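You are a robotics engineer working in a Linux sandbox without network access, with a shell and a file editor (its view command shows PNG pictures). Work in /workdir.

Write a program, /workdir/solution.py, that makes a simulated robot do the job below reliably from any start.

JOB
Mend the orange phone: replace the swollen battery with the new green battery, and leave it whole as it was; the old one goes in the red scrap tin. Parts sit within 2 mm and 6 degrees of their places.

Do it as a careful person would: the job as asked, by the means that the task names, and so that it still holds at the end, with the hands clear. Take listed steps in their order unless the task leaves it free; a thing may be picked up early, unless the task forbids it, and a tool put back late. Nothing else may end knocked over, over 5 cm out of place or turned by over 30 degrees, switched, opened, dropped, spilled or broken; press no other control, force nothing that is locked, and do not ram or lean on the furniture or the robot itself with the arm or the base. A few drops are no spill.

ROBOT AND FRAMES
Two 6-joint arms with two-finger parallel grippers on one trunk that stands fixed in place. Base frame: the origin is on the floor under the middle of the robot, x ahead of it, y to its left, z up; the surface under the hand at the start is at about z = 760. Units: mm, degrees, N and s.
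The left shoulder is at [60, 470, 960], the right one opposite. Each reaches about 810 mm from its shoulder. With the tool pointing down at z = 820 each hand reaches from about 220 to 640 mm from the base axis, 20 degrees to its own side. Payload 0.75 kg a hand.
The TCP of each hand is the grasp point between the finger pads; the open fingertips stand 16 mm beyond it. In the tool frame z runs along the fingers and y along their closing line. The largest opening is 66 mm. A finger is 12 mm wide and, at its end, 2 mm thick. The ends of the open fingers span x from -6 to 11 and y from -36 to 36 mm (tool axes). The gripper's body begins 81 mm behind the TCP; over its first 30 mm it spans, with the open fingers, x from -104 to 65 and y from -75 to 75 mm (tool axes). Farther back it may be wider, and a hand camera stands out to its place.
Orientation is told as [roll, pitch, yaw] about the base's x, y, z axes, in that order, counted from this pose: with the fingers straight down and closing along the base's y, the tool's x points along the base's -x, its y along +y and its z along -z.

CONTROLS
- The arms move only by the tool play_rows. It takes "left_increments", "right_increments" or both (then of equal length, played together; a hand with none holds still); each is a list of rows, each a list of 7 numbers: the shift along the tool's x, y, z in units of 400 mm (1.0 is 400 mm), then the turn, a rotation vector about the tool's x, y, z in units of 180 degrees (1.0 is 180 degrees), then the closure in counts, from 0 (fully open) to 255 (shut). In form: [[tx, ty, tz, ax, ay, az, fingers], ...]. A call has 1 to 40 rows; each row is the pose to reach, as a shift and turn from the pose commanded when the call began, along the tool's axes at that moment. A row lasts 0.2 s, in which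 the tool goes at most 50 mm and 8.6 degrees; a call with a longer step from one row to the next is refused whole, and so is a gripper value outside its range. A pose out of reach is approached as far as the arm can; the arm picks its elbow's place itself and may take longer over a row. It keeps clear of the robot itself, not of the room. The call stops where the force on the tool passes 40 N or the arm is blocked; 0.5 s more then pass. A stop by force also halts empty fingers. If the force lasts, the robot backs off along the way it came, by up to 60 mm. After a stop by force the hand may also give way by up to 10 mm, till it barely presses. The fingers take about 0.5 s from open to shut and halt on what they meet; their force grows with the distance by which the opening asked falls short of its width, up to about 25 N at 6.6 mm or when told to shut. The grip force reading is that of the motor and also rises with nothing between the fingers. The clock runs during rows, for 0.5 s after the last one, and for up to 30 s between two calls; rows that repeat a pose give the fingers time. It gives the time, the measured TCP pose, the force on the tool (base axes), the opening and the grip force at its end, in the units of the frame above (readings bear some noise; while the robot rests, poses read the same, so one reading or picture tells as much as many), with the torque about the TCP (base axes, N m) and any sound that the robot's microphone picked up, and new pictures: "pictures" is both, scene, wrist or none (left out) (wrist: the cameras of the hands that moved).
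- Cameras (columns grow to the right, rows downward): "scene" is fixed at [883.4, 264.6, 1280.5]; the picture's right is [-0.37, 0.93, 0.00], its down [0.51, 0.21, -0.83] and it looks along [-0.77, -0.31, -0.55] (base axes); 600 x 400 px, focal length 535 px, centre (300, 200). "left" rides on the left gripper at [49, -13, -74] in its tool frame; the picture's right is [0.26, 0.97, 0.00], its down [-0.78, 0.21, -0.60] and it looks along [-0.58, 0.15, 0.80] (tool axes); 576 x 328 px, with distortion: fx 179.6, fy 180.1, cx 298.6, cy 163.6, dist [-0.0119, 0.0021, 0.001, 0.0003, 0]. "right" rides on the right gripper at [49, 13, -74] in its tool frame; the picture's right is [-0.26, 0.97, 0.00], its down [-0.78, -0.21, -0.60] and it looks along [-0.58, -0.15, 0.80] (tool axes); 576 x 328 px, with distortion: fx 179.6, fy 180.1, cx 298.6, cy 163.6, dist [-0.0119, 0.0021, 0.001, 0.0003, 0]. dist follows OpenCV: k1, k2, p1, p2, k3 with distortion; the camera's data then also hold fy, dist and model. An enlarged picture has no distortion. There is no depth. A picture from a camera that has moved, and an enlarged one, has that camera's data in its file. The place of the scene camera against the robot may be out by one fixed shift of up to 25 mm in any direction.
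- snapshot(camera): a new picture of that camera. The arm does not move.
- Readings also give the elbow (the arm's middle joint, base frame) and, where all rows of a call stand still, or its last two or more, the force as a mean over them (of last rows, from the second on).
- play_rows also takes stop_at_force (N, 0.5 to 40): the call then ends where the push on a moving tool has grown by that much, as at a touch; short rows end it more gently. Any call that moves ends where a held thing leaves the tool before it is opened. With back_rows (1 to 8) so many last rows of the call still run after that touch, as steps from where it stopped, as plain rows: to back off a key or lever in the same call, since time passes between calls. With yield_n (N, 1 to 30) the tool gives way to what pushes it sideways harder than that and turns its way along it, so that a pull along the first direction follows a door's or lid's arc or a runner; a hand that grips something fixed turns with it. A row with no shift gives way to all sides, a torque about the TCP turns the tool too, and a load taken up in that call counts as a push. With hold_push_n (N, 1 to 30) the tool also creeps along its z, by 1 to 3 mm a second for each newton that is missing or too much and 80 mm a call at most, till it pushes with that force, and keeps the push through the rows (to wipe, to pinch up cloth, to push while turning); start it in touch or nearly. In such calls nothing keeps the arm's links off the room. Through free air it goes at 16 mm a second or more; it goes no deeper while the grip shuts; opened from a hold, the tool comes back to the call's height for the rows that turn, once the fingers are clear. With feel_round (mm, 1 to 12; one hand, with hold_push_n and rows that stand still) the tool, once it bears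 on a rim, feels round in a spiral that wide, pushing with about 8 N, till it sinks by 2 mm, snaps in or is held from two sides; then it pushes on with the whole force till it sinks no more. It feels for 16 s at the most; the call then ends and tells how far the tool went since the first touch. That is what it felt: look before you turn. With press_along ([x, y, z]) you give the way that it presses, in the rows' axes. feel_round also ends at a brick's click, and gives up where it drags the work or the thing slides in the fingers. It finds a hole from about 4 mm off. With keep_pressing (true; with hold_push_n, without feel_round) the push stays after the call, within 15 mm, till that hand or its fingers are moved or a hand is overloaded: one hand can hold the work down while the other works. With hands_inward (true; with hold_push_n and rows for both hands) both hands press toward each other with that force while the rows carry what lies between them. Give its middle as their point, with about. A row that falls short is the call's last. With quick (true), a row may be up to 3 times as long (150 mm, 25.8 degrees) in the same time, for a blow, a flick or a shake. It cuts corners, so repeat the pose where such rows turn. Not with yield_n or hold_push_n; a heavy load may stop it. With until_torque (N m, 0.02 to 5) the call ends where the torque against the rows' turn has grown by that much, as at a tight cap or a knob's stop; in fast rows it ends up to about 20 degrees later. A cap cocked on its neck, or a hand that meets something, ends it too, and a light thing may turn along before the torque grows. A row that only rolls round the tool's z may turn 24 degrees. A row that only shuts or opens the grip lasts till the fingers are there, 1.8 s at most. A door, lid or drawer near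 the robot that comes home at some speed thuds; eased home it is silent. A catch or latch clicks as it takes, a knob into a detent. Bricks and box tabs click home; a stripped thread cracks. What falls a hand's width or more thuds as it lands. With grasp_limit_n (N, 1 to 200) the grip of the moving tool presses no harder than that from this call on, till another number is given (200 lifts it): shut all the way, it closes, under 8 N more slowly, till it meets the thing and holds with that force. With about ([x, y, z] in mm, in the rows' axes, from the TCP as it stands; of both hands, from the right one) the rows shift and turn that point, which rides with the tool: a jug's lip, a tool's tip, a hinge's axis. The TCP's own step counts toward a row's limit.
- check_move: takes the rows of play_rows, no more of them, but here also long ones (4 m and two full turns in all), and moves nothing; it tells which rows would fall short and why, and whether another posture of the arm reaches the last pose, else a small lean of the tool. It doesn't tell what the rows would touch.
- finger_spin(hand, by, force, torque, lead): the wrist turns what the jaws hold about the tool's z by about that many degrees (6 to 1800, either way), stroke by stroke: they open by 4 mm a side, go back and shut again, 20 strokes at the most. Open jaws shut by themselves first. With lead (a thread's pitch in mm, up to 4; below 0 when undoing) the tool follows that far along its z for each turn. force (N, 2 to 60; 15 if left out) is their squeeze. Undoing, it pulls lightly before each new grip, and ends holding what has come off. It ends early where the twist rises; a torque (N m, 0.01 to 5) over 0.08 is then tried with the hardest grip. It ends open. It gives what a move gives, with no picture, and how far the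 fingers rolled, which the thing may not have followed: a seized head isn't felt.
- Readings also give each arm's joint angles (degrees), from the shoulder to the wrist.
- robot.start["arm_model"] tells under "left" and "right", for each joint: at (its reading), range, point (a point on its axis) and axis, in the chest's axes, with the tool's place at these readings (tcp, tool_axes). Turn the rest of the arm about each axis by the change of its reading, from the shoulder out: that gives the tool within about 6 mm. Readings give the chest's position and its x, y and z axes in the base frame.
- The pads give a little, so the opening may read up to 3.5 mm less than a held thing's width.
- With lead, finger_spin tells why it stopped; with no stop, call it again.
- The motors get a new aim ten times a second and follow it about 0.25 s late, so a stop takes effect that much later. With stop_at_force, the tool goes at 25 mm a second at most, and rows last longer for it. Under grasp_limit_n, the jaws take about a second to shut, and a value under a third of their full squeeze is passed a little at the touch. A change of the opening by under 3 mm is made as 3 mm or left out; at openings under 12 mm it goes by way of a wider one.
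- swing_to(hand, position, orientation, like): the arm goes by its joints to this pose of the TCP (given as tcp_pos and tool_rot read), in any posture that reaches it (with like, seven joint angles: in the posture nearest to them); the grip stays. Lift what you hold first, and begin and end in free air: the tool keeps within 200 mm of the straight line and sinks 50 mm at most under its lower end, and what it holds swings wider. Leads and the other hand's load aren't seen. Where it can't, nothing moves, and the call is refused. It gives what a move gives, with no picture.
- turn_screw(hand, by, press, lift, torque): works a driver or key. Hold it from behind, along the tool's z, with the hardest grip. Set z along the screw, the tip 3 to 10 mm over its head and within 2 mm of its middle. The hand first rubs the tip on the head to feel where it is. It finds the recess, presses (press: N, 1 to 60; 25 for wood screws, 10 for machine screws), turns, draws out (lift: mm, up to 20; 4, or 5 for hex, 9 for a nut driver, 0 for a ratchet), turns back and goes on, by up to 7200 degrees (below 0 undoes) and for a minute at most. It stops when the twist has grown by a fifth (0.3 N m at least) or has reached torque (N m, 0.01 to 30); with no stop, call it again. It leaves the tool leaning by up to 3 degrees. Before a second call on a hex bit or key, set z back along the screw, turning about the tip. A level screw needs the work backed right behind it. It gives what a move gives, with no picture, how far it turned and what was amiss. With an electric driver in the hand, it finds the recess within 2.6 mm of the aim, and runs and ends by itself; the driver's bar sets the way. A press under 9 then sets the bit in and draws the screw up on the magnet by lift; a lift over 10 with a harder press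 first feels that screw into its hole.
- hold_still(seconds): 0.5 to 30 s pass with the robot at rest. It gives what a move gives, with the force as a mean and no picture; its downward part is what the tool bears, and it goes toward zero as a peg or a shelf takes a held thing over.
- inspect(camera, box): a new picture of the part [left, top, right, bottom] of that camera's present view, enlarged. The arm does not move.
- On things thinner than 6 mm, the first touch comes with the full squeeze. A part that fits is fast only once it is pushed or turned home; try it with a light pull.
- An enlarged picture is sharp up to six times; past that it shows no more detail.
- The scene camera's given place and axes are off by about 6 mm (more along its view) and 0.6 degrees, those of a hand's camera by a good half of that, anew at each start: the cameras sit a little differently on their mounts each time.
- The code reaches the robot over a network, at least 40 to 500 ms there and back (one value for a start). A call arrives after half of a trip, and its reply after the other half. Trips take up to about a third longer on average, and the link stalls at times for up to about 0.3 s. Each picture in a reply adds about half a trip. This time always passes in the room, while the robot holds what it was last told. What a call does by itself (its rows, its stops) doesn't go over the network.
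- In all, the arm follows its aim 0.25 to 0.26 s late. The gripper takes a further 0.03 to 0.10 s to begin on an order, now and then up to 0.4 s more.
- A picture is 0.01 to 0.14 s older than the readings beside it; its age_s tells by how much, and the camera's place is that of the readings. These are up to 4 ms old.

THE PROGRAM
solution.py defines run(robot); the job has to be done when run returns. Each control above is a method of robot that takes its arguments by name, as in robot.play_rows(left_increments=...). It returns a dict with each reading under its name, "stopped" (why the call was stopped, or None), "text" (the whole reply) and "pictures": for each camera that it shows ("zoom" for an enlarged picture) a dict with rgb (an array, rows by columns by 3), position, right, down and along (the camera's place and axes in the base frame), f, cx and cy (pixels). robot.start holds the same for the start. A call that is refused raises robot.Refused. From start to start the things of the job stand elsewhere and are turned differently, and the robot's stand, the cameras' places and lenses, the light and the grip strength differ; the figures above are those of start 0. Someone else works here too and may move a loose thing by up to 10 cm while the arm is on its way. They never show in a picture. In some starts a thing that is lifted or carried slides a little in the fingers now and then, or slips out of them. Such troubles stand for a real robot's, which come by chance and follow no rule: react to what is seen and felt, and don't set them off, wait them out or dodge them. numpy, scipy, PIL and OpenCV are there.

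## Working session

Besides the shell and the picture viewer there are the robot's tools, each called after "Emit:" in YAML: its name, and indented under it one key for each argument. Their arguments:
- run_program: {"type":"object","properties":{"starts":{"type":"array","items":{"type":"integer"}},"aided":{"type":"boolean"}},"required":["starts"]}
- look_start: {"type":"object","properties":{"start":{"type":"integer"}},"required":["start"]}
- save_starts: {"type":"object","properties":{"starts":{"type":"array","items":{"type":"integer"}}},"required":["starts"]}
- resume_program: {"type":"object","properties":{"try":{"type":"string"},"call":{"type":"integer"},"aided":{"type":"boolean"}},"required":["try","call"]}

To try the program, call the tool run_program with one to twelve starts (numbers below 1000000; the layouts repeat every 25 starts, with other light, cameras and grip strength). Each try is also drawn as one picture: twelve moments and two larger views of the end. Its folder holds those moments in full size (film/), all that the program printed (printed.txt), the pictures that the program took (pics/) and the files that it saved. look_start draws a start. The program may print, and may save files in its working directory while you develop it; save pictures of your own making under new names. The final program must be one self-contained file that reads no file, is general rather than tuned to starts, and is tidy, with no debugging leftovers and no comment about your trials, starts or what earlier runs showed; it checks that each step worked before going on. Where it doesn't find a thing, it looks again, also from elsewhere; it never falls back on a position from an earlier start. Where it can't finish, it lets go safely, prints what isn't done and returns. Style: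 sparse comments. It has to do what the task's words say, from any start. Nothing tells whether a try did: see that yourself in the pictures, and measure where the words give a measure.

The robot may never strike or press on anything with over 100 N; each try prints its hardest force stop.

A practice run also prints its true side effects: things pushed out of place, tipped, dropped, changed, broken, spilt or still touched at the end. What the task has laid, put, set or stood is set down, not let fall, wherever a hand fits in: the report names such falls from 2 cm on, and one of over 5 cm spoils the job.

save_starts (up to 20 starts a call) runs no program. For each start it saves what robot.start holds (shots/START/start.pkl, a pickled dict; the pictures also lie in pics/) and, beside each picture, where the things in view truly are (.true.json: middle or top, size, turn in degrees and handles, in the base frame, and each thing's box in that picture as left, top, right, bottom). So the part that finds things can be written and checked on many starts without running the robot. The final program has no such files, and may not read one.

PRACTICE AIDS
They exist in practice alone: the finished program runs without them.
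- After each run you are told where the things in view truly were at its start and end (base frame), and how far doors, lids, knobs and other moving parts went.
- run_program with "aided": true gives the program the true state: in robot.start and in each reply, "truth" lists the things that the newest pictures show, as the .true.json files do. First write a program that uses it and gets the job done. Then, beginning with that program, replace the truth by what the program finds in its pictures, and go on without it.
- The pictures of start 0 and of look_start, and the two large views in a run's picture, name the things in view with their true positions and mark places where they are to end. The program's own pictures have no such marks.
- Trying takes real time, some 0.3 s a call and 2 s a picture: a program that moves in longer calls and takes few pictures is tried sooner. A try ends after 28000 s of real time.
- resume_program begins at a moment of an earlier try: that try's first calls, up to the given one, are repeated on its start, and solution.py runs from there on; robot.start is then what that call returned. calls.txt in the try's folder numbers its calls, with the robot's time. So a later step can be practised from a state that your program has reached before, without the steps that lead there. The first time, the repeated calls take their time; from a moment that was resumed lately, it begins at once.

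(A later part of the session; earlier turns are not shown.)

```bash
cd /workdir && cat runs/037_start6/log.txt | sed 's/  */ /g' | cut -c1-220 | sed -n '/== fit the new/,$p' | head -60
```

```text
== fit the new battery (call 146, t 194.5)
 truth: phone [350, 27, 767] y-90 t0 | new [451, -84, 779] y10 t0 | door [448, 56, 762] y270 t0 | old [416, 212, 767] y184 t0
CHECKPOINT stepfitbattery 146
 #147 scene phone MOVED to [344.2 25.7 761.9 0.7 -0.1 -88.8] from [367.2 23.5 759.9 0.3 0. -94.2] [[0.82, 0.95], [0.68, 0.94]]
 fetch new battery right [ 0. 0. 1.9 0. 10. 0. ] 0.84
 #149 right wide new at [ 442.2 -84.1 767.5 -0.2 -0.8 -170.2] tip [ -2.3 -2.2 55.4 -0.3 9.4 -179.4] [[0.71, 0.81]]
 #150 right zoom new at [ 442. -83.7 768.9 -5.8 0.2 -169.3] tip [ -3.5 -6.9 53.5 -5.9 10.3 178.7] 0.65
 #152 right wide new at [450.3 -89.1 765. 0.3 0.4 7.5] tip [ -8.4 8. 50.2 -5.7 10.5 -177.5] [[1.02, 0.91]]
 #153 right zoom new at [450.3 -89. 764.7 1.3 1. 7.4] tip [ -9. 8.9 50.2 -4.6 11.1 -177.3] 1.0
 #156 right wide new at [447.6 -83.4 769. 0.1 0.9 9.3] tip [ 1.7 -5.4 41.3 1.2 10.3 -1.8] [[0.93, 0.87], [0.68, 0.45]]
 #157 right zoom new at [447.3 -83.5 767.8 -1.1 5.4 9.4] tip [-1.4 -6.3 42.4 2.6 5.8 -1.7] 0.74
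Trouble: the right hand cannot reach there
 at call 157 [('left', array([301.7, 219.7, 966. ]), 65.7, array([ 1.8, -2.1, 1. ])), ('right', array([450.8, -88.4, 810.3]), 45.0, array([1. , 0.6, 0.4]))]
 truth: phone [350, 27, 767] y-90 t0 | new [451, -84, 779] y10 t0 | door [448, 56, 762] y270 t0 | old [416, 212, 767] y184 t0
 fetch new battery right [0. 0. 1. 0. 0. 0.] 1.12
 #161 right wide new at [ 442.1 -84.7 766.9 -0.3 -0.3 -170.6] tip [ -5. -1.9 45.9 -1.1 5.4 -180. ] [[0.74, 0.94]]
 #162 right zoom new at [ 442. -84.5 767.3 -4.8 1.3 -170.2] tip [ -6.4 -5.2 45.1 -5.7 6.9 179. ] 0.87
 #165 right wide new at [449.1 -85.4 767. 0.8 -0.1 7.9] tip [ -6.1 3.2 47. -4.1 1. -178. ] [[1.08, 0.92], [0.77, 0.46]]
 #166 right zoom new at [449. -85.4 766.7 1.8 0.7 8. ] tip [ -6.7 4. 47. -3. 1.8 -178. ] 1.0
 #169 right wide new at [447.7 -84.5 765.7 1. 0.3 8.5] tip [ 1.8 -0.7 46.1 0.8 0.5 -0.6] [[0.82, 1.0]]
 #170 right zoom new at [447.1 -84.3 766. 3.4 -2.3 8.7] tip [ 4.4 0.9 45.6 -1.7 3. -1. ] 0.83
 right settled 1 [-0.5 0.6 0.1] [ 0.3 -0.1 -0. ] F [0.3 0.9 0. ]
 #173 right zoom new at [448.7 -81.2 765.6 3.3 -2.2 7.9] tip [-2.5 -2.2 12. 0.4 -0.1 0.8] 0.35
Trouble: the new battery is not where it was
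 at call 173 [('left', array([301.7, 219.7, 966. ]), 65.7, array([ 2.8, -2.1, -0.6])), ('right', array([446.2, -84.5, 777.3]), 45.0, array([0.3, 0.9, 0. ]))]
 truth: phone [350, 27, 767] y-90 t0 | new [451, -84, 779] y10 t0 | door [448, 56, 762] y270 t0 | old [416, 212, 767] y184 t0
 fetch new battery right [ 0. 0. 1.9 0. 10. 0. ] 0.72
 #178 right wide new at [ 442.8 -84.1 767.8 -0.1 -0.5 -170.8] tip [ 3.2 4.1 44.5 0. 9.7 -178.8] [[0.73, 0.93], [0.62, 0.54]]
 #179 right zoom new at [ 442.7 -83.7 768.2 -4.6 1.7 -170.2] tip [ 1.5 1. 44.4 -4.5 11.9 179.7] 0.9
 #182 right wide new at [449.7 -89.8 764.1 -0. 0.3 7.3] tip [ -6.4 7.1 51.5 -4.4 12. -178. ] [[1.04, 0.91], [0.74, 0.46]]
 #183 right zoom new at [449.7 -89.7 763.9 1. 1.2 7.4] tip [ -7.2 7.9 51.5 -3.3 12.9 -177.9] 1.0
 #186 right wide new at [447.7 -83. 770. 0.1 0.8 10. ] tip [ 1.2 -6.2 40.3 1.1 10.5 -2.5] [[0.94, 0.86], [0.69, 0.45]]
 #187 right zoom new at [447.4 -83.2 768. -0.3 5.6 9.5] tip [-2. -6.3 42.2 1.7 5.7 -2. ] 0.76
Trouble: the right hand cannot reach there
 at call 187 [('left', array([301.6, 219.8, 966. ]), 65.7, array([ 2.9, -1.7, 0.2])), ('right', array([450.5, -88.8, 810.3]), 45.0, array([1. , 0.4, 1.4]))]
 truth: phone [350, 27, 767] y-90 t0 | new [451, -84, 779] y10 t0 | door [448, 56, 762] y270 t0 | old [416, 212, 767] y184 t0
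 fetch new battery right [0. 0. 1. 0. 0. 0.] 1.11
 #191 right wide new at [ 442.4 -84.8 767. -0.5 -0.2 -171.1] tip [ -4.7 -2. 45.5 -0.9 5.6 -179.3] [[0.73, 0.95]]
 #192 right zoom new at [ 442.4 -84.6 767.1 -2.5 1.8 -171.1] tip [ -6.3 -3.4 45.1 -2.9 7.6 -179.6] 0.84
 #195 right wide new at [448.4 -85.8 765.9 0.6 -0. 8. ] tip [ -5.3 3. 47.5 -1.9 1.7 -179. ] [[1.08, 0.92], [0.77, 0.46]]
 #196 right zoom new at [448.3 -85.7 765.5 1.6 1. 8.1] tip [ -6.1 3.8 47.7 -0.7 2.7 -179.1] 1.0
 #199 right wide new at [447.7 -84.7 765.6 0.4 0.3 8.6] tip [ 1. -0.3 45.3 1.4 0.5 -0.6] [[0.82, 0.96]]
 #200 right zoom new at [447.1 -84.5 766.1 3. -2.2 8.5] tip [ 3.4 1.4 44.7 -1.2 2.9 -0.7] 0.88
 right settled 1 [-0.2 0.5 3. ] [ 0. -0.2 0. ] F [-0.6 1.1 0.7]
 #203 right zoom new at [448.7 -84.3 765.3 3. -2.1 7.9] tip [-1.6 0.8 15.1 0.1 -0.2 0.7] 0.36
Trouble: the new battery is not where it was
 at call 203 [('left', array([301.5, 219.8, 965.9]), 65.7, array([ 2.6, -2.6, 0. ])), ('right', array([446.5, -84.7, 780.3]), 45.0, array([-0.6, 1.1, 0.7]))]
 truth: phone [350, 27, 767] y-90 t0 | new [451, -84, 779] y10 t0 | door [448, 56, 762] y270 t0 | old [416, 212, 767] y184 t0
 fetch new battery right [ 0. 0. 1.9 0. 10. 0. ] 0.75
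 #208 right wide new at [ 442.7 -84.3 767.3 -0.2 -1. -170.8] tip [ 2.9 5.6 46.6 -0.3 9. -175.3] [[0.69, 0.88], [0.61, 0.51], [0.6, 0.51]]
 #209 right zoom new at [ 442.4 -83.8 768.7 -4.8 0.5 -170.1] tip [ 1.7 2.4 45.6 -4.9 10.7 -176.9] 0.79
 #212 right wide new at [449.8 -89.1 764.5 -0.1 0.5 7.3] tip [ -6.9 6.8 51.2 -5. 11.1 -178.1] [[1.03, 0.91], [0.74, 0.5]]
 #213 right zoom new at [449.8 -89. 764.2 1.2 1.2 7.4] tip [ -7.6 7.9 51.2 -3.7 11.7 -177.9] 1.0
 #216 right wide new at [447.7 -83.2 768.8 -0. 0.8 9.4] tip [ 1.1 -5.6 42.3 1.5 10.5 -1.6] [[0.92, 0.85], [0.67, 0.45]]
 #217 right zoom new at [447.4 -83.3 767.9 -1. 5.6 9.5] tip [-2.2 -6.4 43.1 2.7 5.7 -1.6] 0.72
Trouble: the right hand cannot reach there
 at call 217 [('left', array([301.5, 219.9, 965.9]), 65.7, array([ 2.6, -2.7, 0.3])), ('right', array([450.3, -88.5, 811.1]), 45.0, array([ 0.3, -0.7, 0.6]))]
 truth: phone [350, 27, 767] y-90 t0 | new [451, -84, 779] y10 t0 | door [448, 56, 762] y270 t0 | old [416, 212, 767] y184 t0
 fetch new battery right [0. 0. 1. 0. 0. 0.] 1.13
 #221 right wide new at [ 442.2 -85. 766.4 -0.4 -0.3 -170.6] tip [ -4.9 -2.7 47.3 -1.3 5.4 -179.9] [[0.73, 0.93]]
```

```bash
cd /workdir && cat runs/037_start7/log.txt | sed 's/  */ /g' | cut -c1-200 | grep -v settled | sed -n '/== put the swollen/,$p' | head -170
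```

```text
== put the swollen battery in the tin (call 77, t 116.9)
 truth: phone [331, 47, 767] y16 t0 | new [466, -98, 779] y-24 t0 | door [357, -39, 762] y16 t0 | old [321, 45, 769] y16 t0
CHECKPOINT stepputtin 77
 #78 scene new MOVED to [468.9 -98.5 775.3 -0.6 -1. 154.6] from [ 472.6 -100.1 776. 0. 0. -23.8] [[1.11, 0.72], [0.81, 0.53], [0.73, 0.55], [0.74, 0.43]]
 #80 left wide phone at [328.7 49.4 760.2 0. -0.5 14. ] tip [30. 5.9 47. 0.1 32.5 4.6] [[0.81, 0.93]]
 #81 left zoom phone at [328.6 49.4 760.3 0.2 -0.6 14.1] tip [30.2 6. 46.8 -0. 32.7 4.5] 0.95
 left skew [-0.5 0.8 -0. ] lift -2.16
 #83 left zoom phone at [328.8 49.6 759.8 -0.1 0.2 14. ] tip [30.5 -1.2 22.9 0.4 31.6 0.2] 1.0
 #86 left zoom phone at [328.8 49.5 759.6 -0.2 0.2 13.9] tip [30. -0.6 3.7 0.5 32.1 0.3] 0.99
 #88 left zoom phone at [329. 49. 759.8 -0.3 0.2 13.6] tip [30.1 -0. 3.4 0.4 32.3 0.6] 1.0
 #92 right wide old at [320. 48. 766.2 0.5 -0.4 18.6] tip [ -1.4 -0.7 47.4 1.1 17.8 175.3] [[0.73, 0.98], [0.52, 0.71]]
 #93 right zoom old at [320. 48. 766. 0.3 0.2 18.8] tip [ -2. -0.8 47.6 0.9 18.3 175.1] 1.0
 #100 right zoom old at [320.1 48.5 765.3 0.3 0.1 18.9] tip [ -2.7 -0.4 10.7 -0.1 17.8 179.8] 1.0
 #104 right zoom old at [320.4 48.3 765.9 0.2 0.2 18.8] tip [ -0.6 0.1 2.3 -0.1 18.4 179.9] 1.0
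 #106 right zoom old at [320.3 48.5 765.9 0.2 0.2 18.8] tip [ -0.6 -0. 2.6 -0.1 18.3 -179.9] 1.0
#107 t157.2 right at [320.1 48.3 770.5] lag [-0.5 -2. -5.8] F [-0.8 0.2 0.9] open 32.8 ['heard: pop']
 pull 3.68 [ 0. 0.7 -1.6] holder [358.2 56.9 762.9] [ 1.7 -2.6 19.3] heard: pop
Trouble: found no way to the tin
 at call 113 [('left', array([ 369.3, 222.9, 1064.8]), 66.0, array([ 1.6, -0.1, -1.1])), ('right', array([321. , 47.2, 790.2]), 32.8, array([ 1. , 2.5, -2.3]))]
 truth: phone [331, 48, 767] y15 t0 | new [466, -98, 779] y-24 t0 | door [357, -39, 762] y16 t0 | old [322, 44, 791] y15 t0
 #118 right held old at [ 342.5 -127.9 800.9 0.7 0.3 18.2] tip [ -0.7 -0.1 2.9 0.3 19.3 -179.7] 0.98
 right lowered 8 [ 0.2 -0.8 11.1 -0.1 -0.1 0.2] F [-0.8 -2.2 5.3]
 #131 right wide old at [ 341.1 -131.5 757.2 0.1 -0.1 18.5] tip [ 2.2 1.3 62.9 -0. 20. 179.9] [[0.98, 0.98]]
 #132 right zoom old at [ 341. -131.6 758.1 -0.4 0.9 18.6] tip [ 1.2 0.9 62. -0.5 21. 179.6] 1.0
 #134 scene new MOVED to [ 472.9 -100. 776. 0.7 0.2 -24.9] from [468. -97.8 776. 0. 0. 154.6] [[1.11, 0.89], [0.84, 0.56], [0.74, 0.47], [0.74, 0.41]]
 #136 right wide old at [ 340.9 -133.4 756.2 0.6 0.2 18.2] tip [ 0.7 4.2 64.8 -0.4 9.5 0.2] [[0.74, 0.9]]
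 #137 right zoom old at [ 340.8 -133.5 756.3 1.3 -0.1 18.3] tip [ 1.2 4.8 64.6 -1. 9.8 0.1] 0.8
 fetch swollen battery right [ 0. 0. 3.5 0. 30. 0. ] 0.89
 #140 right wide old at [ 340.7 -133.7 756. 0.1 0.1 17.9] tip [ 0.6 0.9 50.9 1.6 29.5 1.2] [[0.96, 1.0]]
 #141 right zoom old at [ 340.5 -133.6 756.3 1.4 0.1 17.9] tip [ 0.7 2. 50.5 0.1 29.5 0.6] 1.0
 #144 right zoom old at [ 340.9 -134.9 756.4 1.6 0.1 18. ] tip [-0.3 1.3 9.6 -0.1 30.1 -0.1] 0.94
 #147 right zoom old at [ 341. -135. 756.4 1.8 0.2 18.1] tip [-1.1 0.5 3.9 0.1 30.4 0. ] 0.99
 #149 right zoom old at [ 340.6 -134.2 756.6 1.9 0.3 18.1] tip [-1.1 0.2 3.8 -0. 30.2 -0.1] 1.0
 #152 right held old at [449.7 40.6 795.9 0.2 -1.4 -89.8] tip [-1.1 0.2 4. -0.6 31.5 -0.3] 0.95
 right lowered 4 [-1.1 -0.5 9.6 -0. 0. 0. ] F [-4.8 -5.6 5.6]
 #161 right wide old at [449.9 39.4 755.9 0.2 0.2 -89.7] tip [-1.5 -2.1 58.2 -1.6 31.1 -0.7] [[0.91, 1.0]]
 #162 right zoom old at [450. 39.6 756.8 1.4 0.4 -90. ] tip [-1.5 -1. 57.3 -3. 30.9 -1.1] 1.0
 fetch swollen battery left [ 0. 0. 1.9 0. -10. 0. ] 0.4
 #165 left wide old at [450.7 37.1 754.5 0.5 0.9 -93.5] tip [ -3.7 -0.9 46.6 0.8 -10.2 3.3] [[0.92, 0.99]]
 #166 left zoom old at [450.5 37.3 754.6 -0.8 2.1 -93.9] tip [ -4.5 -1.7 46.3 2. -11.4 3.4] 0.94
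 #168 left zoom old at [450.9 36.9 755.7 -0.8 2.5 -94.1] tip [ -0.6 0.7 11.9 -0.3 -10.3 0.3] 0.98
 #180 left zoom old at [450.9 36.8 755.9 -0.7 2.6 -94. ] tip [ -0.3 0.3 2.5 -0.1 -10.2 -0.2] 0.99
 #182 left zoom old at [452.2 36.1 755.9 -0.6 2.8 -93.6] tip [ 0.1 -0.3 2.4 -0.4 -10.4 -0.4] 0.99
 #185 left held old at [480.6 220.3 797.1 0.8 -0.3 -84.9] tip [ -0.1 -0.4 2.4 -1.2 -10.2 -0.5] 0.97
 #185 left wide tin at [468. 216. 760. 0. 0. -85.] tip [ -3.3 12.5 39.5 -0.4 -10.5 -0.6] [[0.43, 0.8], [0.4, 0.8], [0.39, 0.8], [0.39, 0.8], [0.32, 0.8]]
 #188 left held old at [469.3 215.4 799.1 -0.5 0. -55.3] tip [ 0.1 -0.4 2.4 -0.7 -10.2 -0.7] 0.84
 left lowered 9 [ 1.7 -0.4 8.4 0. -0.3 0.1] F [-0.3 1.1 4.8]
 #202 left wide old at [467.7 216.3 758.6 -0.4 1.3 -55.4] tip [ 0.8 0.7 57.4 -0.1 -11.4 -0.5] [[1.19, 0.86]]
 #203 left zoom old at [467.7 216.3 758. -0.1 2.5 -55.2] tip [ -0.3 1. 58. -0.3 -12.5 -0.6] 1.0
== fit the new battery (call 204, t 300.9)
 truth: phone [331, 48, 767] y15 t0 | new [466, -98, 779] y-24 t0 | door [357, -39, 762] y16 t0 | old [468, 216, 767] y-54 t0
CHECKPOINT stepfitbattery 204
 fetch new battery right [ 0. 0. 1.9 0. -10. 0. ] 0.43
 #207 right wide new at [465.2 -96.7 772.8 -0.4 0.4 -20.6] tip [ 6.9 0.7 50.6 0.4 -10.2 -4.2] [[1.11, 1.0], [0.77, 0.52]]
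 #208 right zoom new at [465.2 -96.9 772.2 -0.9 2.4 -21.2] tip [ 4.9 0.5 51.4 1. -12.2 -3.8] 0.79
 #211 right zoom new at [464.3 -95.8 773.1 -0.9 2.3 -21.1] tip [ 1.8 -1.2 9.9 -0.2 -9.5 0.2] 0.79
 #218 right zoom new at [464.9 -96. 772.4 -1.1 2.1 -21.2] tip [-1.4 0.1 2.2 0. -9.6 0.2] 0.69
 #220 right zoom new at [464.6 -96. 773.4 -1.2 2. -21.1] tip [-1. 0.2 1.2 0.3 -9.6 0.2] 0.7
 #223 right held new at [307.8 45.5 797.9 2.5 -3.2 14.8] tip [-1.1 -0. 0.5 -2.9 -6.5 -0.3] 0.91
 #223 right wide phone NOT FOUND []
Trouble: the phone is not where it was
 at call 223 [('left', array([ 370.7, 219.2, 1065.7]), 65.8, array([ 0.4, -0.2, -2.6])), ('right', array([306.7, 45.2, 798.3]), 32.8, array([-2.1, -5.8, 0.6]))]
 truth: phone [331, 48, 767] y15 t0 | new [309, 43, 802] y11 t2 | door [357, -39, 762] y16 t0 | old [468, 216, 767] y-54 t0
 #228 right held new at [ 341. -127.4 801.7 -1.1 1.1 14.4] tip [-1.1 0. 0.8 -1.3 -7.9 -0.1] 0.99
 right lowered 7 [-0.4 -0.2 10.9 -0.1 -0.1 0.2] F [-3.9 -2.1 5.1]
 #240 right wide new at [ 341.1 -132.2 751.6 -0.2 -0.2 15.1] tip [ 0.4 3.4 67.8 -1.1 -8.1 -0.2] [[0.74, 0.97]]
 #241 right zoom new at [ 340.6 -132.8 751.3 -0.9 -0.3 14.5] tip [ 1.1 3.1 68.1 -0.5 -8. 0.3] 0.7
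 fetch new battery right [ 0. 0. 1.9 0. -10. 0. ] 0.41
 #245 right wide new at [ 341.9 -129.6 754.6 -0. -0.2 14.3] tip [ -2.1 -2.9 44.5 -0.6 -10.1 0.6] [[1.03, 0.99], [0.78, 0.45]]
 #246 right zoom new at [ 340.4 -129.9 755.5 0.3 -3.1 14.7] tip [ 1.7 -2.6 43.7 -1. -7.2 0.2] 0.79
 #249 right zoom new at [ 341. -129.4 755.5 0.3 -3. 14.8] tip [-2.2 0.1 11.2 -0.1 -9.9 0.2] 0.57
 #251 right zoom new at [ 341.2 -129.1 755.8 0.3 -2.8 14.8] tip [ -2.1 -0.7 3.9 -0.1 -10. -0. ] 0.59
 #252 right zoom new at [ 341.3 -129.2 755.5 0.3 -2.6 14.9] tip [ -2.3 -0.7 4.2 -0.1 -10.2 -0.2] 0.56
 #253 right zoom new at [ 341.2 -129.2 755.7 0.4 -2.4 14.8] tip [ -2.1 -0.7 4. -0.1 -10.4 -0.1] 0.55
 #255 right zoom new at [ 340.3 -129.3 758.5 0.4 -2.3 15.9] tip [ 0.9 -0.1 1.3 -0. -11. -1.3] 0.6
 #258 right held new at [308.6 44.8 796.1 1.2 0.4 16.6] tip [ -0.4 -0.1 1.3 -1.4 -11.4 -0.7] 0.91
 #258 right wide phone NOT FOUND []
Trouble: the phone is not where it was
 at call 258 [('left', array([ 370.6, 219.2, 1065.9]), 65.8, array([ 0.1, -0.5, -1.3])), ('right', array([308.3, 44.6, 797.4]), 32.8, array([-3.4, -3.6, 0. ]))]
 truth: phone [331, 48, 767] y15 t0 | new [310, 42, 800] y13 t2 | door [357, -39, 762] y16 t0 | old [468, 216, 767] y-54 t0
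 #263 right held new at [ 340.9 -127.8 800.2 -0.6 1. 15.6] tip [ -0.4 0.1 1.8 -0.5 -13.2 -0.2] 0.91
 right lowered 4 [-0.2 -0.5 10.3 -0.4 0.1 0.2] F [-2.4 -3.3 5.1]
 #272 right wide new at [ 342.5 -130.6 753.4 0.1 -0.6 16.4] tip [ -1.6 1.3 66.1 -0.8 -12.8 0. ] [[0.78, 1.0]]
 #273 right zoom new at [ 340.7 -131. 754.6 0.7 -4.1 16.5] tip [ 4.1 1.7 64.8 -1.3 -9.3 -0.1] 0.7
 hunt phone 280.0 70.0 [[0.64, 0.94], [0.46, 0.95]]
 fetch new battery right [ 0. 0. 1.9 0. -10. 0. ] 0.42
 #280 right wide new at [ 342.1 -130.9 755.4 0.7 -0.2 16.1] tip [ -1.8 2.3 46.8 -0.1 -13.9 0.7] [[1.05, 0.96], [0.75, 0.5]]
 #281 right zoom new at [ 340.5 -131.3 755.8 1.3 -2.3 17. ] tip [ 1.6 2.7 46.3 -0.6 -11.8 -0.1] 0.79
 #284 right zoom new at [ 340.6 -131.1 756.7 1.3 -1.8 17.3] tip [ -0.4 0.8 9.8 0.1 -10.6 -0.4] 0.79
 #286 right zoom new at [ 340.4 -131.2 756.6 1.3 -1.4 17.3] tip [ -2.5 -1.4 3.1 -0.2 -10.1 -0.2] 0.79
 #287 right zoom new at [ 340.4 -131.2 756.7 1.3 -1.2 17.3] tip [ -2.5 -1.4 3. -0.2 -10.3 -0.1] 0.79
 #288 right zoom new at [ 340.3 -131.2 756.8 1.3 -1.1 17.2] tip [ -2.4 -1.4 2.9 -0.2 -10.4 -0.1] 0.78
 #290 right zoom new at [ 341.2 -129.1 756.9 1.3 -1.1 17.3] tip [ -2.3 -4.6 3. -0.2 -10.4 -0.1] 0.41
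Trouble: the new battery is not where it was
 at call 290 [('left', array([ 368.9, 221.7, 1066.3]), 65.8, array([ 0.8, -0.6, -1. ])), ('right', array([ 340.4, -134.3, 759.7]), 32.8, array([-2.3, -2.7, 4.2]))]
 truth: phone [331, 48, 767] y15 t0 | new [343, -136, 763] y13 t0 | door [357, -39, 762] y16 t0 | old [468, 216, 767] y-54 t0
 fetch new battery right [ 0. 0. 1.9 0. -10. 0. ] 0.42
 #298 right wide new at [ 343.7 -133.8 755.1 0.1 0.5 16.8] tip [ 4.4 -6.7 48.8 0.2 -10.4 -2.3] [[0.95, 1.0]]
 #299 right zoom new at [ 343.7 -133.8 754.7 -0.6 0.5 16.4] tip [ 4.5 -7.2 49.1 0.8 -10.5 -2. ] 0.68
 #302 right zoom new at [ 342.2 -133.9 757. -0.5 0.8 17. ] tip [ 1.1 0.3 9.5 -0. -10.4 -0.7] 0.79
 #305 right zoom new at [ 342.5 -133.7 756.8 -0.3 0.9 16.9] tip [ -0.2 0.3 2.7 0. -10.1 0.3] 0.79
 #307 right zoom new at [ 341.2 -131.9 758.6 0.1 1.1 16.7] tip [ 0.6 -0.3 0.9 -0.2 -10.5 0.5] 0.82
 #310 right held new at [306.8 44.9 795.6 2. -1.6 14.9] tip [-0. -0.1 1.2 -2.2 -7.7 -0.1] 0.89
 #310 right wide phone at [328.6 51.3 758.9 -0.4 -0.1 18.6] tip [-22.7 0.6 37.9 0.2 -9.3 -4.2] [[0.48, 0.84]]
 #311 right held new at [306.7 45. 795.8 2.4 -1.7 15. ] tip [ 0.1 -0.2 1. -2.6 -7.6 -0.2] 0.73
 #311 right zoom phone at [328.6 51.5 758.9 0.4 0.2 18.7] tip [-22.9 0.9 37.8 -0.6 -9.5 -4.1] 0.86
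 right skew [0.4 1. 0. ] lift -1.13
 #314 right held new at [319.2 48.9 775.5 -0.2 0.3 18.7] tip [ 0.3 -0.2 0.7 -2.5 -7.7 -0.1] 0.76
 #314 right zoom phone at [328.9 50.2 759.8 0.1 0. 18.6] tip [-9.3 1.7 16.4 -2.8 -7.4 -0. ] 0.79
 #326 right held new at [319.5 46.1 769.3 -1.6 1.7 17.9] tip [ 0.2 0.2 1.6 -1. -9.3 0.3] 0.87
 #326 right zoom phone at [328.3 49. 759.3 0.2 -0.4 19. ] tip [-8.9 0.3 11.7 -2.8 -7.2 -0.5] 0.83
 right lowered 9 [ 0.4 1.6 4.1 0.4 -0.1 -0.1] F [1.5 1.4 8.5]
 #336 right held new at [319.4 47.4 766.8 0.6 -1.3 19. ] tip [ 0. 0.1 1.6 -1. -8.6 0.2] 0.87
 #336 right zoom phone at [328.4 49.9 759.1 0.3 -0.7 19. ] tip [-9.2 0.8 9.4 -0.7 -9.2 0.2] 0.78
 misfit [ 0.8 0.7 1.2 0.3 -0.6 0.1]
 right lowered 0 [0. 0. 2. 0. 0. 0.] F [1.5 1.4 8.5]
#337 t467.2 right at [319. 47.3 767.3] lag [ 4. 6.1 10.7] F [-0. 0.9 10.6] open 32.8 ['heard: snap']
 press [319. 47.3 767.3] [-0. 0.9 10.6] heard: snap
 #342 right zoom phone at [330. 50.9 759.1 0.4 -1. 19.7] tip [-7.3 -0.1 54.6 -1.3 -9.3 -0.4] 0.78
== refit the door (call 343, t 478.2)
 truth: phone [332, 48, 767] y16 t0 | new [322, 46, 769] y16 t0 | door [357, -39, 762] y16 t0 | old [468, 216, 767] y-54 t0
CHECKPOINT steprefitdoor 343
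 fetch door right [ -8. 0. 2.4 0. 20. 180. ] 0.28
 #346 right wide door at [370.4 -30.7 760.7 0. 0.1 19. ] tip [ -7.1 2. 46.4 -0.3 20.4 179.8] [[0.99, 1.0]]
 #347 right zoom door at [370.5 -30.7 760.8 -0.1 -0.4 18.8] tip [ -6.7 1.9 46.4 -0.5 19.9 179.9] 1.0
 #350 right zoom door at [370.3 -29.8 760.6 -0.2 -0.2 18.8] tip [ -8.3 -0.6 11.7 -0.1 20.3 179.9] 1.0
 #353 right zoom door at [369.7 -30.4 760.4 -0.3 -0.1 18.9] tip [ -7.5 0.4 3. -0.1 20.3 179.8] 1.0
 #355 right zoom door at [370. -29.4 760.6 -0.3 -0. 18.9] tip [ -7.5 -0.1 2.9 -0.2 20.4 179.7] 1.0
 #358 right held door at [318.9 46.4 797.1 -0.2 -0.6 19.7] tip [ -7.6 -0.1 2.7 -0.4 20.9 179.7] 0.94
 #358 right wide phone at [330.5 53.2 760.6 -0.5 -1.7 19.4] tip [-19.6 -3. 39.7 -0.8 19.8 179.9] [[0.51, 0.94]]
 #359 right held door at [319. 46.4 796.9 -0. -0.7 19.7] tip [ -7.7 -0.1 2.8 -0.3 20.8 179.8] 0.93
 #359 right zoom phone at [330.6 53.2 760.6 -0.8 -1.7 19.4] tip [-19.7 -3.2 39.7 -1.1 19.8 179.9] 0.84
 right skew [0.6 2.9 0. ] lift -1.14
 #362 right held door at [326.1 52.1 779.5 -0.3 -0.2 19.4] tip [ -7.6 -0.1 2.9 -0.4 20.5 179.7] 0.93
 #362 right zoom phone at [329.9 53.1 760.1 0. 0.1 19.3] tip [-11.6 0.3 22.3 -0. 20.8 179.9] 1.0
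 #377 right held door at [329.7 52.4 772.8 -0.3 0.3 19.1] tip [ -7.4 -0.1 2.9 -0.7 20.8 179.8] 0.99
 #377 right zoom phone at [329.2 52.2 760.1 0.1 0.2 19.1] tip [ -6.9 0. 15.7 -0.2 20.7 180. ] 1.0
 right lowered 5 [ 0.3 1. 5.4 0.2 -0. 0.2] F [-1.2 -5.1 5.2]
 #383 right held door at [329. 53.1 771.5 0.3 0.9 19.2] tip [ -7.5 -0.1 2.8 -0.7 21.6 179.8] 0.79
 #383 right zoom phone at [328.9 52.7 760.2 0.1 0.4 19.3] tip [ -7.3 0.3 14.2 -0.9 21.1 179.7] 1.0
 misfit [ 0.2 0.4 2.3 0.2 0.5 -0. ]
 #384 right held door at [329.1 53.1 771.5 0.3 1. 19.2] tip [ -7.6 -0.1 2.7 -0.7 21.7 179.8] 0.79
 #384 right zoom phone at [328.9 52.6 760.3 0.2 0.5 19.3] tip [ -7.3 0.4 14.1 -0.9 21.2 179.6] 1.0
 #398 right held door at [327.2 51.4 773.1 0.5 0.4 19.2] tip [ -7.4 -0.1 3. -0.3 21.7 180. ] 0.96
 #398 right zoom phone at [326.8 51.1 760.2 0.2 0.6 19.6] tip [ -7.1 0.2 15.8 -0.6 21.9 179.4] 1.0
 right lowered 6 [0. 0.8 5.1 0.1 0.1 0.3] F [-1.7 -2.6 5.1]
 #405 right held door at [326.4 51.7 771.4 0. 0.6 19.9] tip [ -7.4 -0.1 2.9 -0.6 21.6 179.9] 0.83
 #405 right zoom phone at [326.1 51.2 760.3 0.2 0.7 19.7] tip [ -7.1 0.4 14. -0.3 21.7 -179.8] 1.0
 misfit [ 0.3 0.5 2.1 -0.2 -0.1 0.2]
 right lowered 0 [0. 0. 2. 0. 0. 0.] F [-1.7 -2.6 5.1]
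 press [320.3 50.2 773.9] [-0.8 0.8 11. ] 
Trouble: a pose was out of reach
 at call 407 [('left', array([ 368.9, 221.6, 1066.7]), 65.8, array([ 1.5, -0.5, -0.2])), ('right', array([320.3, 50.3, 774. ]), 47.1, array([-0.3, 1.2, 10.6]))]
 truth: phone [328, 48, 767] y17 t0 | new [319, 45, 769] y17 t0 | door [314, 44, 772] y17 t0 | old [468, 216, 767] y-54 t0
 #412 right held door at [368.6 -35.1 789.4 -0.8 2.2 19.4] tip [ -7.4 -0.1 3. -0.5 22.8 179.9] 0.95
 right lowered 2 [ 0.2 -0.3 12.7 -0.1 -0.1 0.1] F [-1.7 -3.5 6.4]
 #419 right wide door at [369.1 -31.2 760.6 0.2 1.4 20.1] tip [-10.3 -4. 48. 0.4 22.9 179.5] [[0.98, 1.0]]
 #420 right zoom door at [369.1 -31.1 760.4 0.6 1.5 20. ] tip [-10.6 -3.7 48.3 0.9 23. 179.7] 1.0
 fetch door right [ -8. 0. 2.4 0. 20. 180. ] 0.28
 #424 right wide door at [369.4 -30.9 760.4 0.3 1.4 20.1] tip [-12.7 -3.1 37.8 0.5 18.6 179.9] [[0.99, 1.0]]
 #425 right zoom door at [369.5 -30.8 760.3 0.6 1.4 20. ] tip [ -12.8 -2.9 37.9 0.8 18.6 -179.9] 1.0
 #429 right zoom door at [370.4 -30.5 760.5 0.6 1.5 20.2] tip [ -9.8 -0.5 9. 0.3 20.2 -180. ] 1.0
 #432 right zoom door at [370.5 -30.8 760.2 0.6 1.6 20.1] tip [ -8. -0.2 2.2 0.1 20. -179.9] 1.0
 #434 right zoom door at [370.5 -30.5 760.3 0.6 1.6 20.1] tip [ -8. -0.1 2.1 0.1 20. -179.8] 1.0
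 #437 right held door at [312.6 41.9 784.8 -0.9 2.7 19.6] tip [ -8.1 -0.1 1.9 -0. 20.7 -179.9] 0.91
 #437 right wide phone at [324.5 48. 759.1 -0.4 -0.9 19.6] tip [ -20.8 -1.9 28.4 0.6 17.1 -179.6] [[0.43, 1.0]]
 #438 right held door at [312.7 41.9 784.8 -0.9 2.5 19.6] tip [ -8.2 -0.1 2. -0. 20.5 -179.9] 0.94
 #438 right zoom phone at [324.4 48.7 758.5 -2.5 -3.5 17.6] tip [ -19.5 -4.6 29.7 -1.8 14.6 -178.2] 0.87
 right skew [2. 6.9 0.2] lift 1.44
Trouble: a pose was out of reach
```

```bash
cd /workdir && cat dev/mj.py; python3 dev/mj.py 037_start6 3 fit149 fit150 fit152 fit153 fit157 fit173; ls runs/037_start6/pics | head -5
```

```text
import sys,cv2,numpy as np,glob,os
# usage: mj.py run cols globs...  (files in the run folder or its pics/)
run=sorted(glob.glob('/workdir/runs/'+sys.argv[1]+'*'))[-1]; cols=int(sys.argv[2])
fs=[]
for g in sys.argv[3:]:
    fs+=sorted(f for f in glob.glob(f'{run}/{g}*')+glob.glob(f'{run}/pics/{g}*')+glob.glob(f'{run}/film/{g}*') if f.endswith(('.png','.jpg')))
W=1500//cols; H=int(W*328/576)
rows=(len(fs)+cols-1)//cols
m=np.zeros((rows*H,cols*W,3),np.uint8)
for k,f in enumerate(fs):
    i=cv2.imread(f); z=min(W/i.shape[1],H/i.shape[0]); i=cv2.resize(i,(int(i.shape[1]*z),int(i.shape[0]*z)),interpolation=cv2.INTER_AREA)
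    y,x=k//cols*H,k%cols*W
    m[y:y+i.shape[0],x:x+i.shape[1]]=i
    cv2.putText(m,os.path.basename(f)[:-4],(x+4,y+14),0,0.5,(0,255,255),1)
cv2.imwrite('/workdir/pics/m.png',m); print(m.shape)
(568, 1500, 3)
000_left.json
000_left.png
000_right.json
000_right.png
000_scene.json
```

View /workdir/pics/m.png

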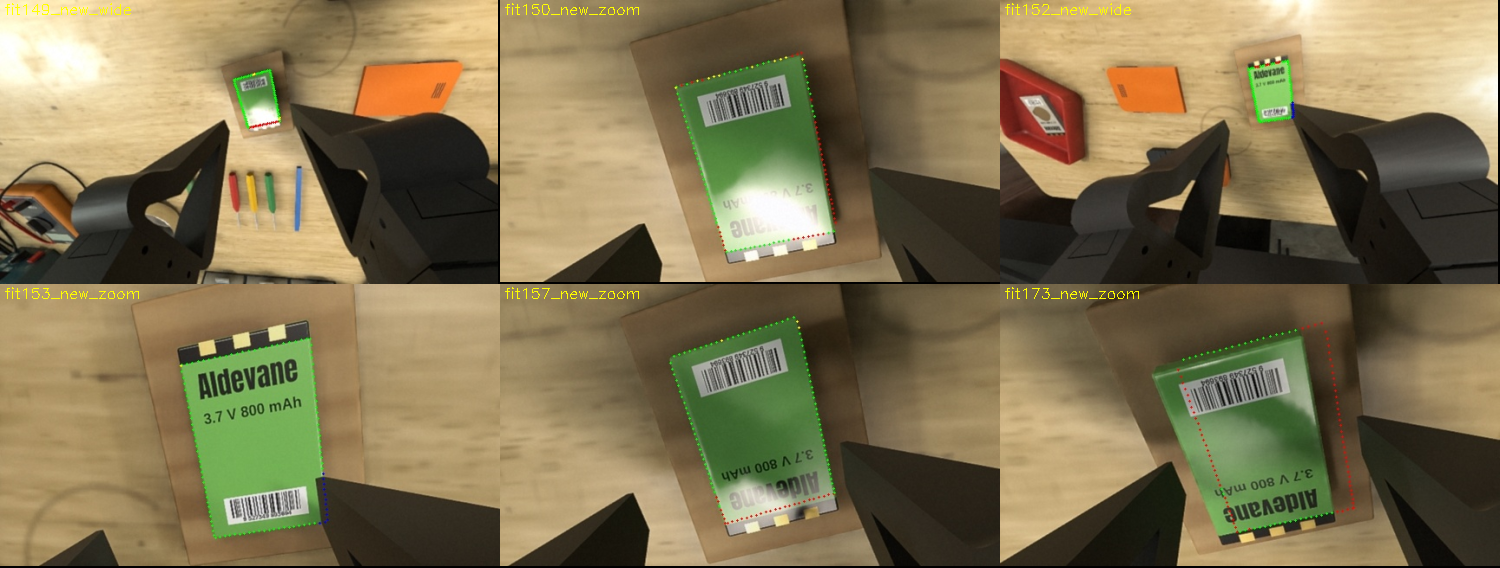

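```bash
cd /workdir && python3 dev/mj.py 037_start7 3 fit208 fit218 fit223_phone fit241 fit253 fit290 fit310_phone fit405_phone fit438_phone; sed 's/  */ /g' runs/037_start7/log.txt | sed -n '/^ #405 right held/,$p' | cut -c1-200 | head -70 | tail -45; grep -n "out of reach" runs/037_start7/log.txt | cut -c1-400
```

```text
(852, 1500, 3)
Trouble: a pose was out of reach
 at call 440 [('left', array([ 369.2, 221.6, 1067.1]), 65.8, array([ 1.5, -0.9, -0.2])), ('right', array([308.1, 41. , 778.7]), 47.1, array([-1.6, -2.8, 3.8]))]
 truth: phone [327, 43, 767] y16 t0 | new [317, 41, 769] y17 t0 | door [302, 35, 775] y15 t5 | old [468, 216, 767] y-54 t0
 #445 right held door at [371. -29.4 794.8 0.4 -0.6 17.4] tip [ -8. -0.1 2.2 -0.1 20. -179.9] 0.96
 right lowered 0 [ 0.3 -0.2 18.8 0. -0.1 -0.2] F [-0.8 -3. 4.6]
 #450 right wide door at [364.9 -30. 763.8 0.9 3.9 17.8] tip [ -3.9 0.6 50.2 0. 24.8 179.5] [[0.99, 0.99]]
 #451 right zoom door at [365. -29.8 763.1 2.8 5.1 17.7] tip [ -5.1 2.2 50.7 2.2 26. -179.4] 1.0
 fetch door right [ -8. 0. 2.4 0. 20. 180. ] 0.26
 #455 right wide door at [366.3 -30. 762.7 1. 3.8 17.8] tip [-12.8 3.7 44.4 -2.2 18.9 179.1] [[0.98, 1.0]]
 #456 right zoom door at [366.4 -29.9 762. 3. 4.9 17.9] tip [-13.8 5.1 44.6 -0.1 19.9 179.8] 1.0
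 right settled 0 [ 0.4 0.2 -1. ] [-0.1 0.2 -0.1] F [ 0.9 -0.5 1.7]
 #458 right zoom door at [369.6 -30.3 762. 3.1 5. 18. ] tip [-11.3 1.1 9.7 0. 19.9 179.9] 1.0
 right settled 2 [-0.4 0.3 0.3] [-0.2 -0.1 0.1] F [-1.8 -2.3 0.5]
 #461 right zoom door at [370.1 -30.6 762.4 3. 5.1 18. ] tip [ -8. 0.2 2.3 0.2 20.1 -179.9] 1.0
 #463 right zoom door at [370.2 -30.3 762.7 3. 5.2 17.9] tip [ -6.8 -0.1 2.6 0.1 20.5 179.8] 1.0
 #466 right held door at [308.6 47.1 792.5 0. 0.5 17.2] tip [ -6.9 -0.1 2.6 0.2 21.1 179.8] 0.96
 #466 right wide phone at [322.3 49.7 759.2 0.6 1.3 18.8] tip [-21.4 2.5 35.4 0.8 21.9 178.5] [[0.48, 0.93]]
 #467 right held door at [308.6 47.1 792.5 -0.2 0.4 17.2] tip [ -6.9 -0.1 2.6 -0. 20.9 179.8] 0.92
 #467 right zoom phone at [321.8 49.7 756.8 2.6 -2.8 19.1] tip [-18.3 3.7 39.1 3. 17.8 178.9] 0.87
 right skew [-1.5 8.8 -0.3] lift 5.42
 right NOT settled [ 2.2 -8.8 15.5] [ 1.7 0. -0.8] F [-0.4 3.5 6.6]
 #469 right held door at [312.9 53.9 793.7 1.7 -0.7 18.3] tip [ -6.9 -0. 2.5 0.1 20.7 179.8] 0.99
 #469 right zoom phone at [321.8 46.9 760.5 0.1 0.1 20.2] tip [-12.9 9.8 35.5 -1.7 21.5 177.3] 0.86
 right NOT settled [ 4.6 -9.8 20.1] [ 1.8 -0.2 -1.8] F [-0.4 3.5 6.6]
 #470 right held door at [312.9 53.9 793.7 1.7 -0.7 18.3] tip [ -6.9 -0. 2.5 0.1 20.7 179.8] 1.0
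 #470 right zoom phone at [321.7 46.9 760.7 0.2 0.1 20.2] tip [-12.9 9.9 35.3 -1.5 21.5 177.3] 0.87
 right lowered 0 [-8.4 7.4 26.9 1.7 -0.3 -1.9] F [-0.4 3.5 6.6]
 #471 right held door at [312.9 53.9 793.7 1.8 -0.7 18.4] tip [ -6.9 -0. 2.5 0.2 20.7 179.8] 0.99
 #471 right zoom phone at [321.7 46.9 760.7 0.3 0.2 20.2] tip [-13. 9.9 35.3 -1.4 21.6 177.4] 0.88
 misfit [-6. 9.8 23.9 1.5 -1. -1.8]
 #472 right held door at [312.9 53.9 793.6 1.8 -0.7 18.4] tip [ -6.9 -0. 2.5 0.2 20.8 179.8] 0.99
 #472 right zoom phone at [321.7 46.9 760.8 0.4 0.3 20.2] tip [-12.9 10. 35.2 -1.3 21.7 177.4] 0.84
 right NOT settled [ 4.5 -9.8 19.7] [ 1.6 -0.4 -1.8] F [-0.4 3.5 6.6]
 #473 right held door at [312.9 53.9 793.7 1.8 -0.7 18.4] tip [ -6.9 -0. 2.5 0.2 20.7 179.8] 0.99
 #473 right zoom phone at [321.7 46.9 760.7 0.5 0.3 20.2] tip [-13. 10. 35.2 -1.2 21.8 177.5] 0.86
 right lowered 0 [-8.4 7.4 26.8 1.6 -0.5 -1.8] F [-0.4 3.5 6.6]
 #474 right held door at [312.9 53.9 793.7 1.8 -0.7 18.4] tip [ -6.9 -0. 2.5 0.2 20.7 179.8] 0.99
 #474 right zoom phone at [321.8 46.9 760.7 0.6 0.4 20.2] tip [-13.1 10.1 35.2 -1.1 21.8 177.5] 0.86
 misfit [-6.1 10. 23.8 1.2 -1.1 -1.8]
 #475 right held door at [312.9 53.9 793.6 1.8 -0.7 18.4] tip [ -6.9 -0. 2.5 0.2 20.8 179.8] 1.0
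 #475 right zoom phone at [321.7 47. 760.8 0.7 0.5 20.2] tip [-13.1 10.1 35. -1. 21.9 177.6] 0.88
 right NOT settled [ 4.6 -9.9 19.7] [ 1.5 -0.7 -1.8] F [-0.4 3.5 6.6]
 #476 right held door at [312.9 53.9 793.6 2. -0.6 18.4] tip [ -7. -0. 2.5 0.4 20.8 179.9] 0.99
 #476 right zoom phone at [321.7 46.9 760.8 0.8 0.5 20.2] tip [-13.2 10.2 35. -0.9 22. 177.5] 0.86
 right lowered 0 [-8.4 7.4 26.7 1.6 -0.7 -1.9] F [-0.4 3.5 6.6]
214:Trouble: a pose was out of reach
234:Trouble: a pose was out of reach
```

View /workdir/pics/m.png

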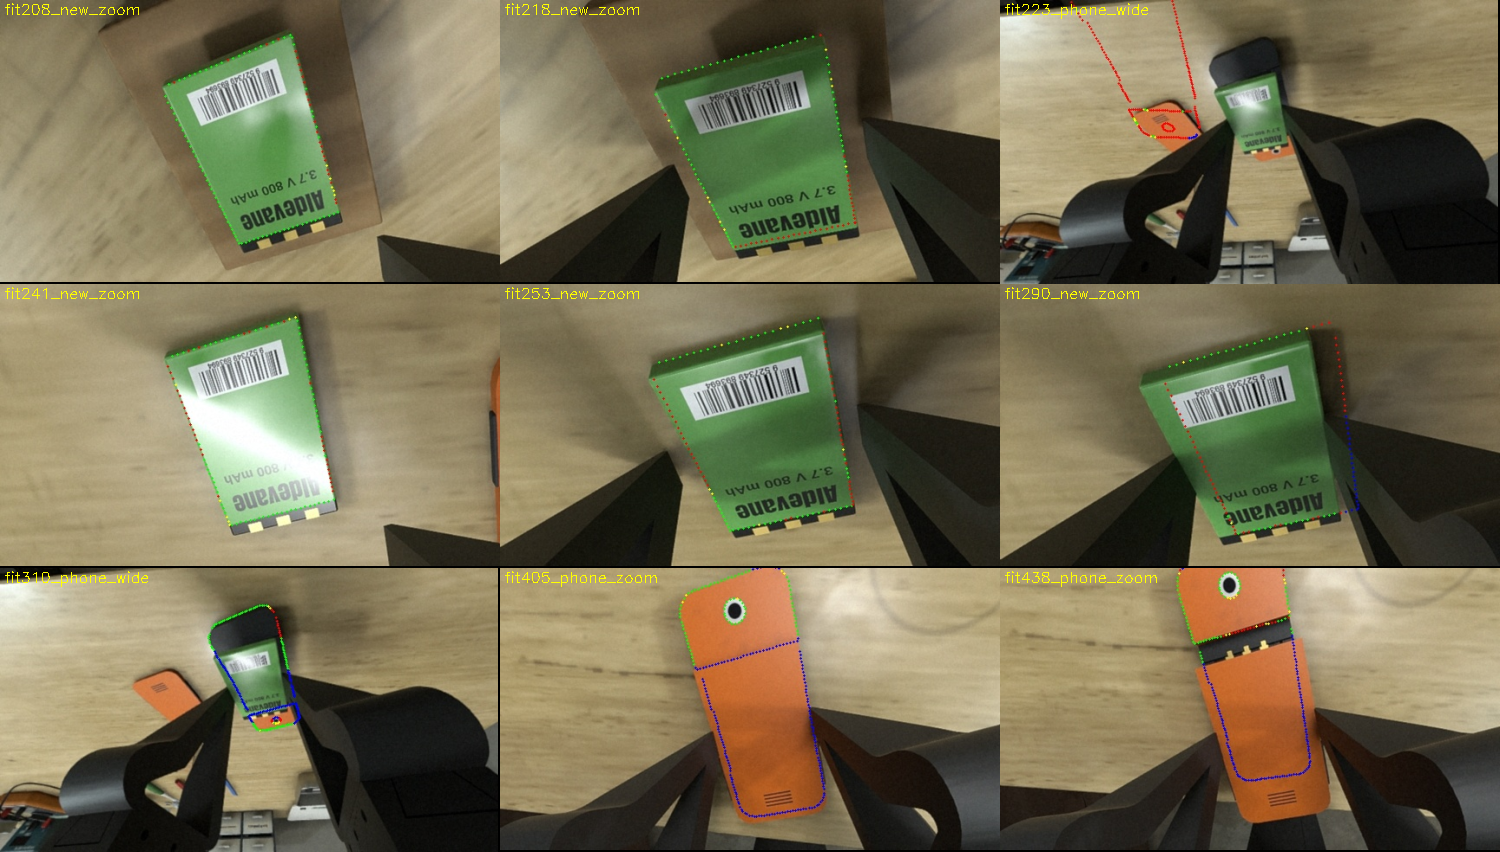

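```bash
cd /workdir && ls runs/037_start7 | grep -v fit; sed -n '404,410p;437,442p' runs/037_start7/calls.txt | cut -c1-300; grep -rn "out of reach" runs/0[0-3]*/printed.txt | cut -c1-330 | head -12
```

```text
calls.txt
film
film.png
log.txt
looks.pkl
pics
printed.txt
solution.py
stepfindthings.pkl
stepputtin.pkl
steptakedoor.pkl
404 542.8 s play_rows
405 543.0 s inspect
406 544.9 s play_rows
407 545.8 s play_rows
408 547.2 s play_rows
409 549.1 s play_rows
410 551.1 s play_rows
437 594.1 s snapshot
438 594.9 s inspect
439 596.6 s play_rows
440 597.5 s play_rows
441 598.8 s play_rows
442 600.7 s play_rows
runs/004_start0/printed.txt:23:right hand out of reach, approached as far as the arm can: row 5 (row 5: the arm is stretched; short by 8.0 mm and 1.0 degrees)
runs/004_start0/printed.txt:72:right hand out of reach, approached as far as the arm can: row 3 (row 3: joint 2 at its end (1 is at the shoulder); short by 1.0 mm and 4.0 degrees)
runs/018_start0/printed.txt:49:t101.0 right g0 at [396.57  12.89 851.41] lag [0. 0. 0. 0. 0. 0.] F [-1.9 -2.3  0.4] open 65.7 0.1  ['right hand out of reach, approached as far as the arm can: row 2 (row 2: joint 2 at its end (1 is at the shoulder); short by 7.0 mm and 8.0 degrees)', 'stops so far: 1']
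runs/018_start0/printed.txt:50:t102.7 right g0 at [388.99  11.88 840.12] lag [ 57.97  -4.84  39.66  -2.7   31.39 -72.17] F [-1.8 -1.6 -0.5] open 65.7 0.1  ['right hand out of reach, approached as far as the arm can: row 2 (row 2: joint 2 at its end (1 is at the shoulder); short by 6.0 mm and 7.0 degrees)', 'stops so far: 1']
runs/022_start0/printed.txt:22:#48 t73.0 left at [337.8 123.  850.2] lag [0. 0. 0.] F [-2.   1.3  0.2] open 60.1 ['left hand out of reach, approached as far as the arm can: row 11 (row 11: joint 6 at its end (1 is at the shoulder); short by 4.0 mm and 7.0 degrees)']
runs/022_start0/printed.txt:37:    raise Trouble(reply['stopped'] or 'a pose was out of reach')
runs/022_start0/printed.txt:38:<run_path>.Trouble: a pose was out of reach
runs/023_start0/printed.txt:53:    raise Trouble(reply['stopped'] or 'a pose was out of reach')
runs/028_start0/printed.txt:29:    raise Trouble(reply['stopped'] or 'a pose was out of reach')
runs/037_start7/printed.txt:5:Trouble: a pose was out of reach
runs/037_start7/printed.txt:6:Trouble: a pose was out of reach
```

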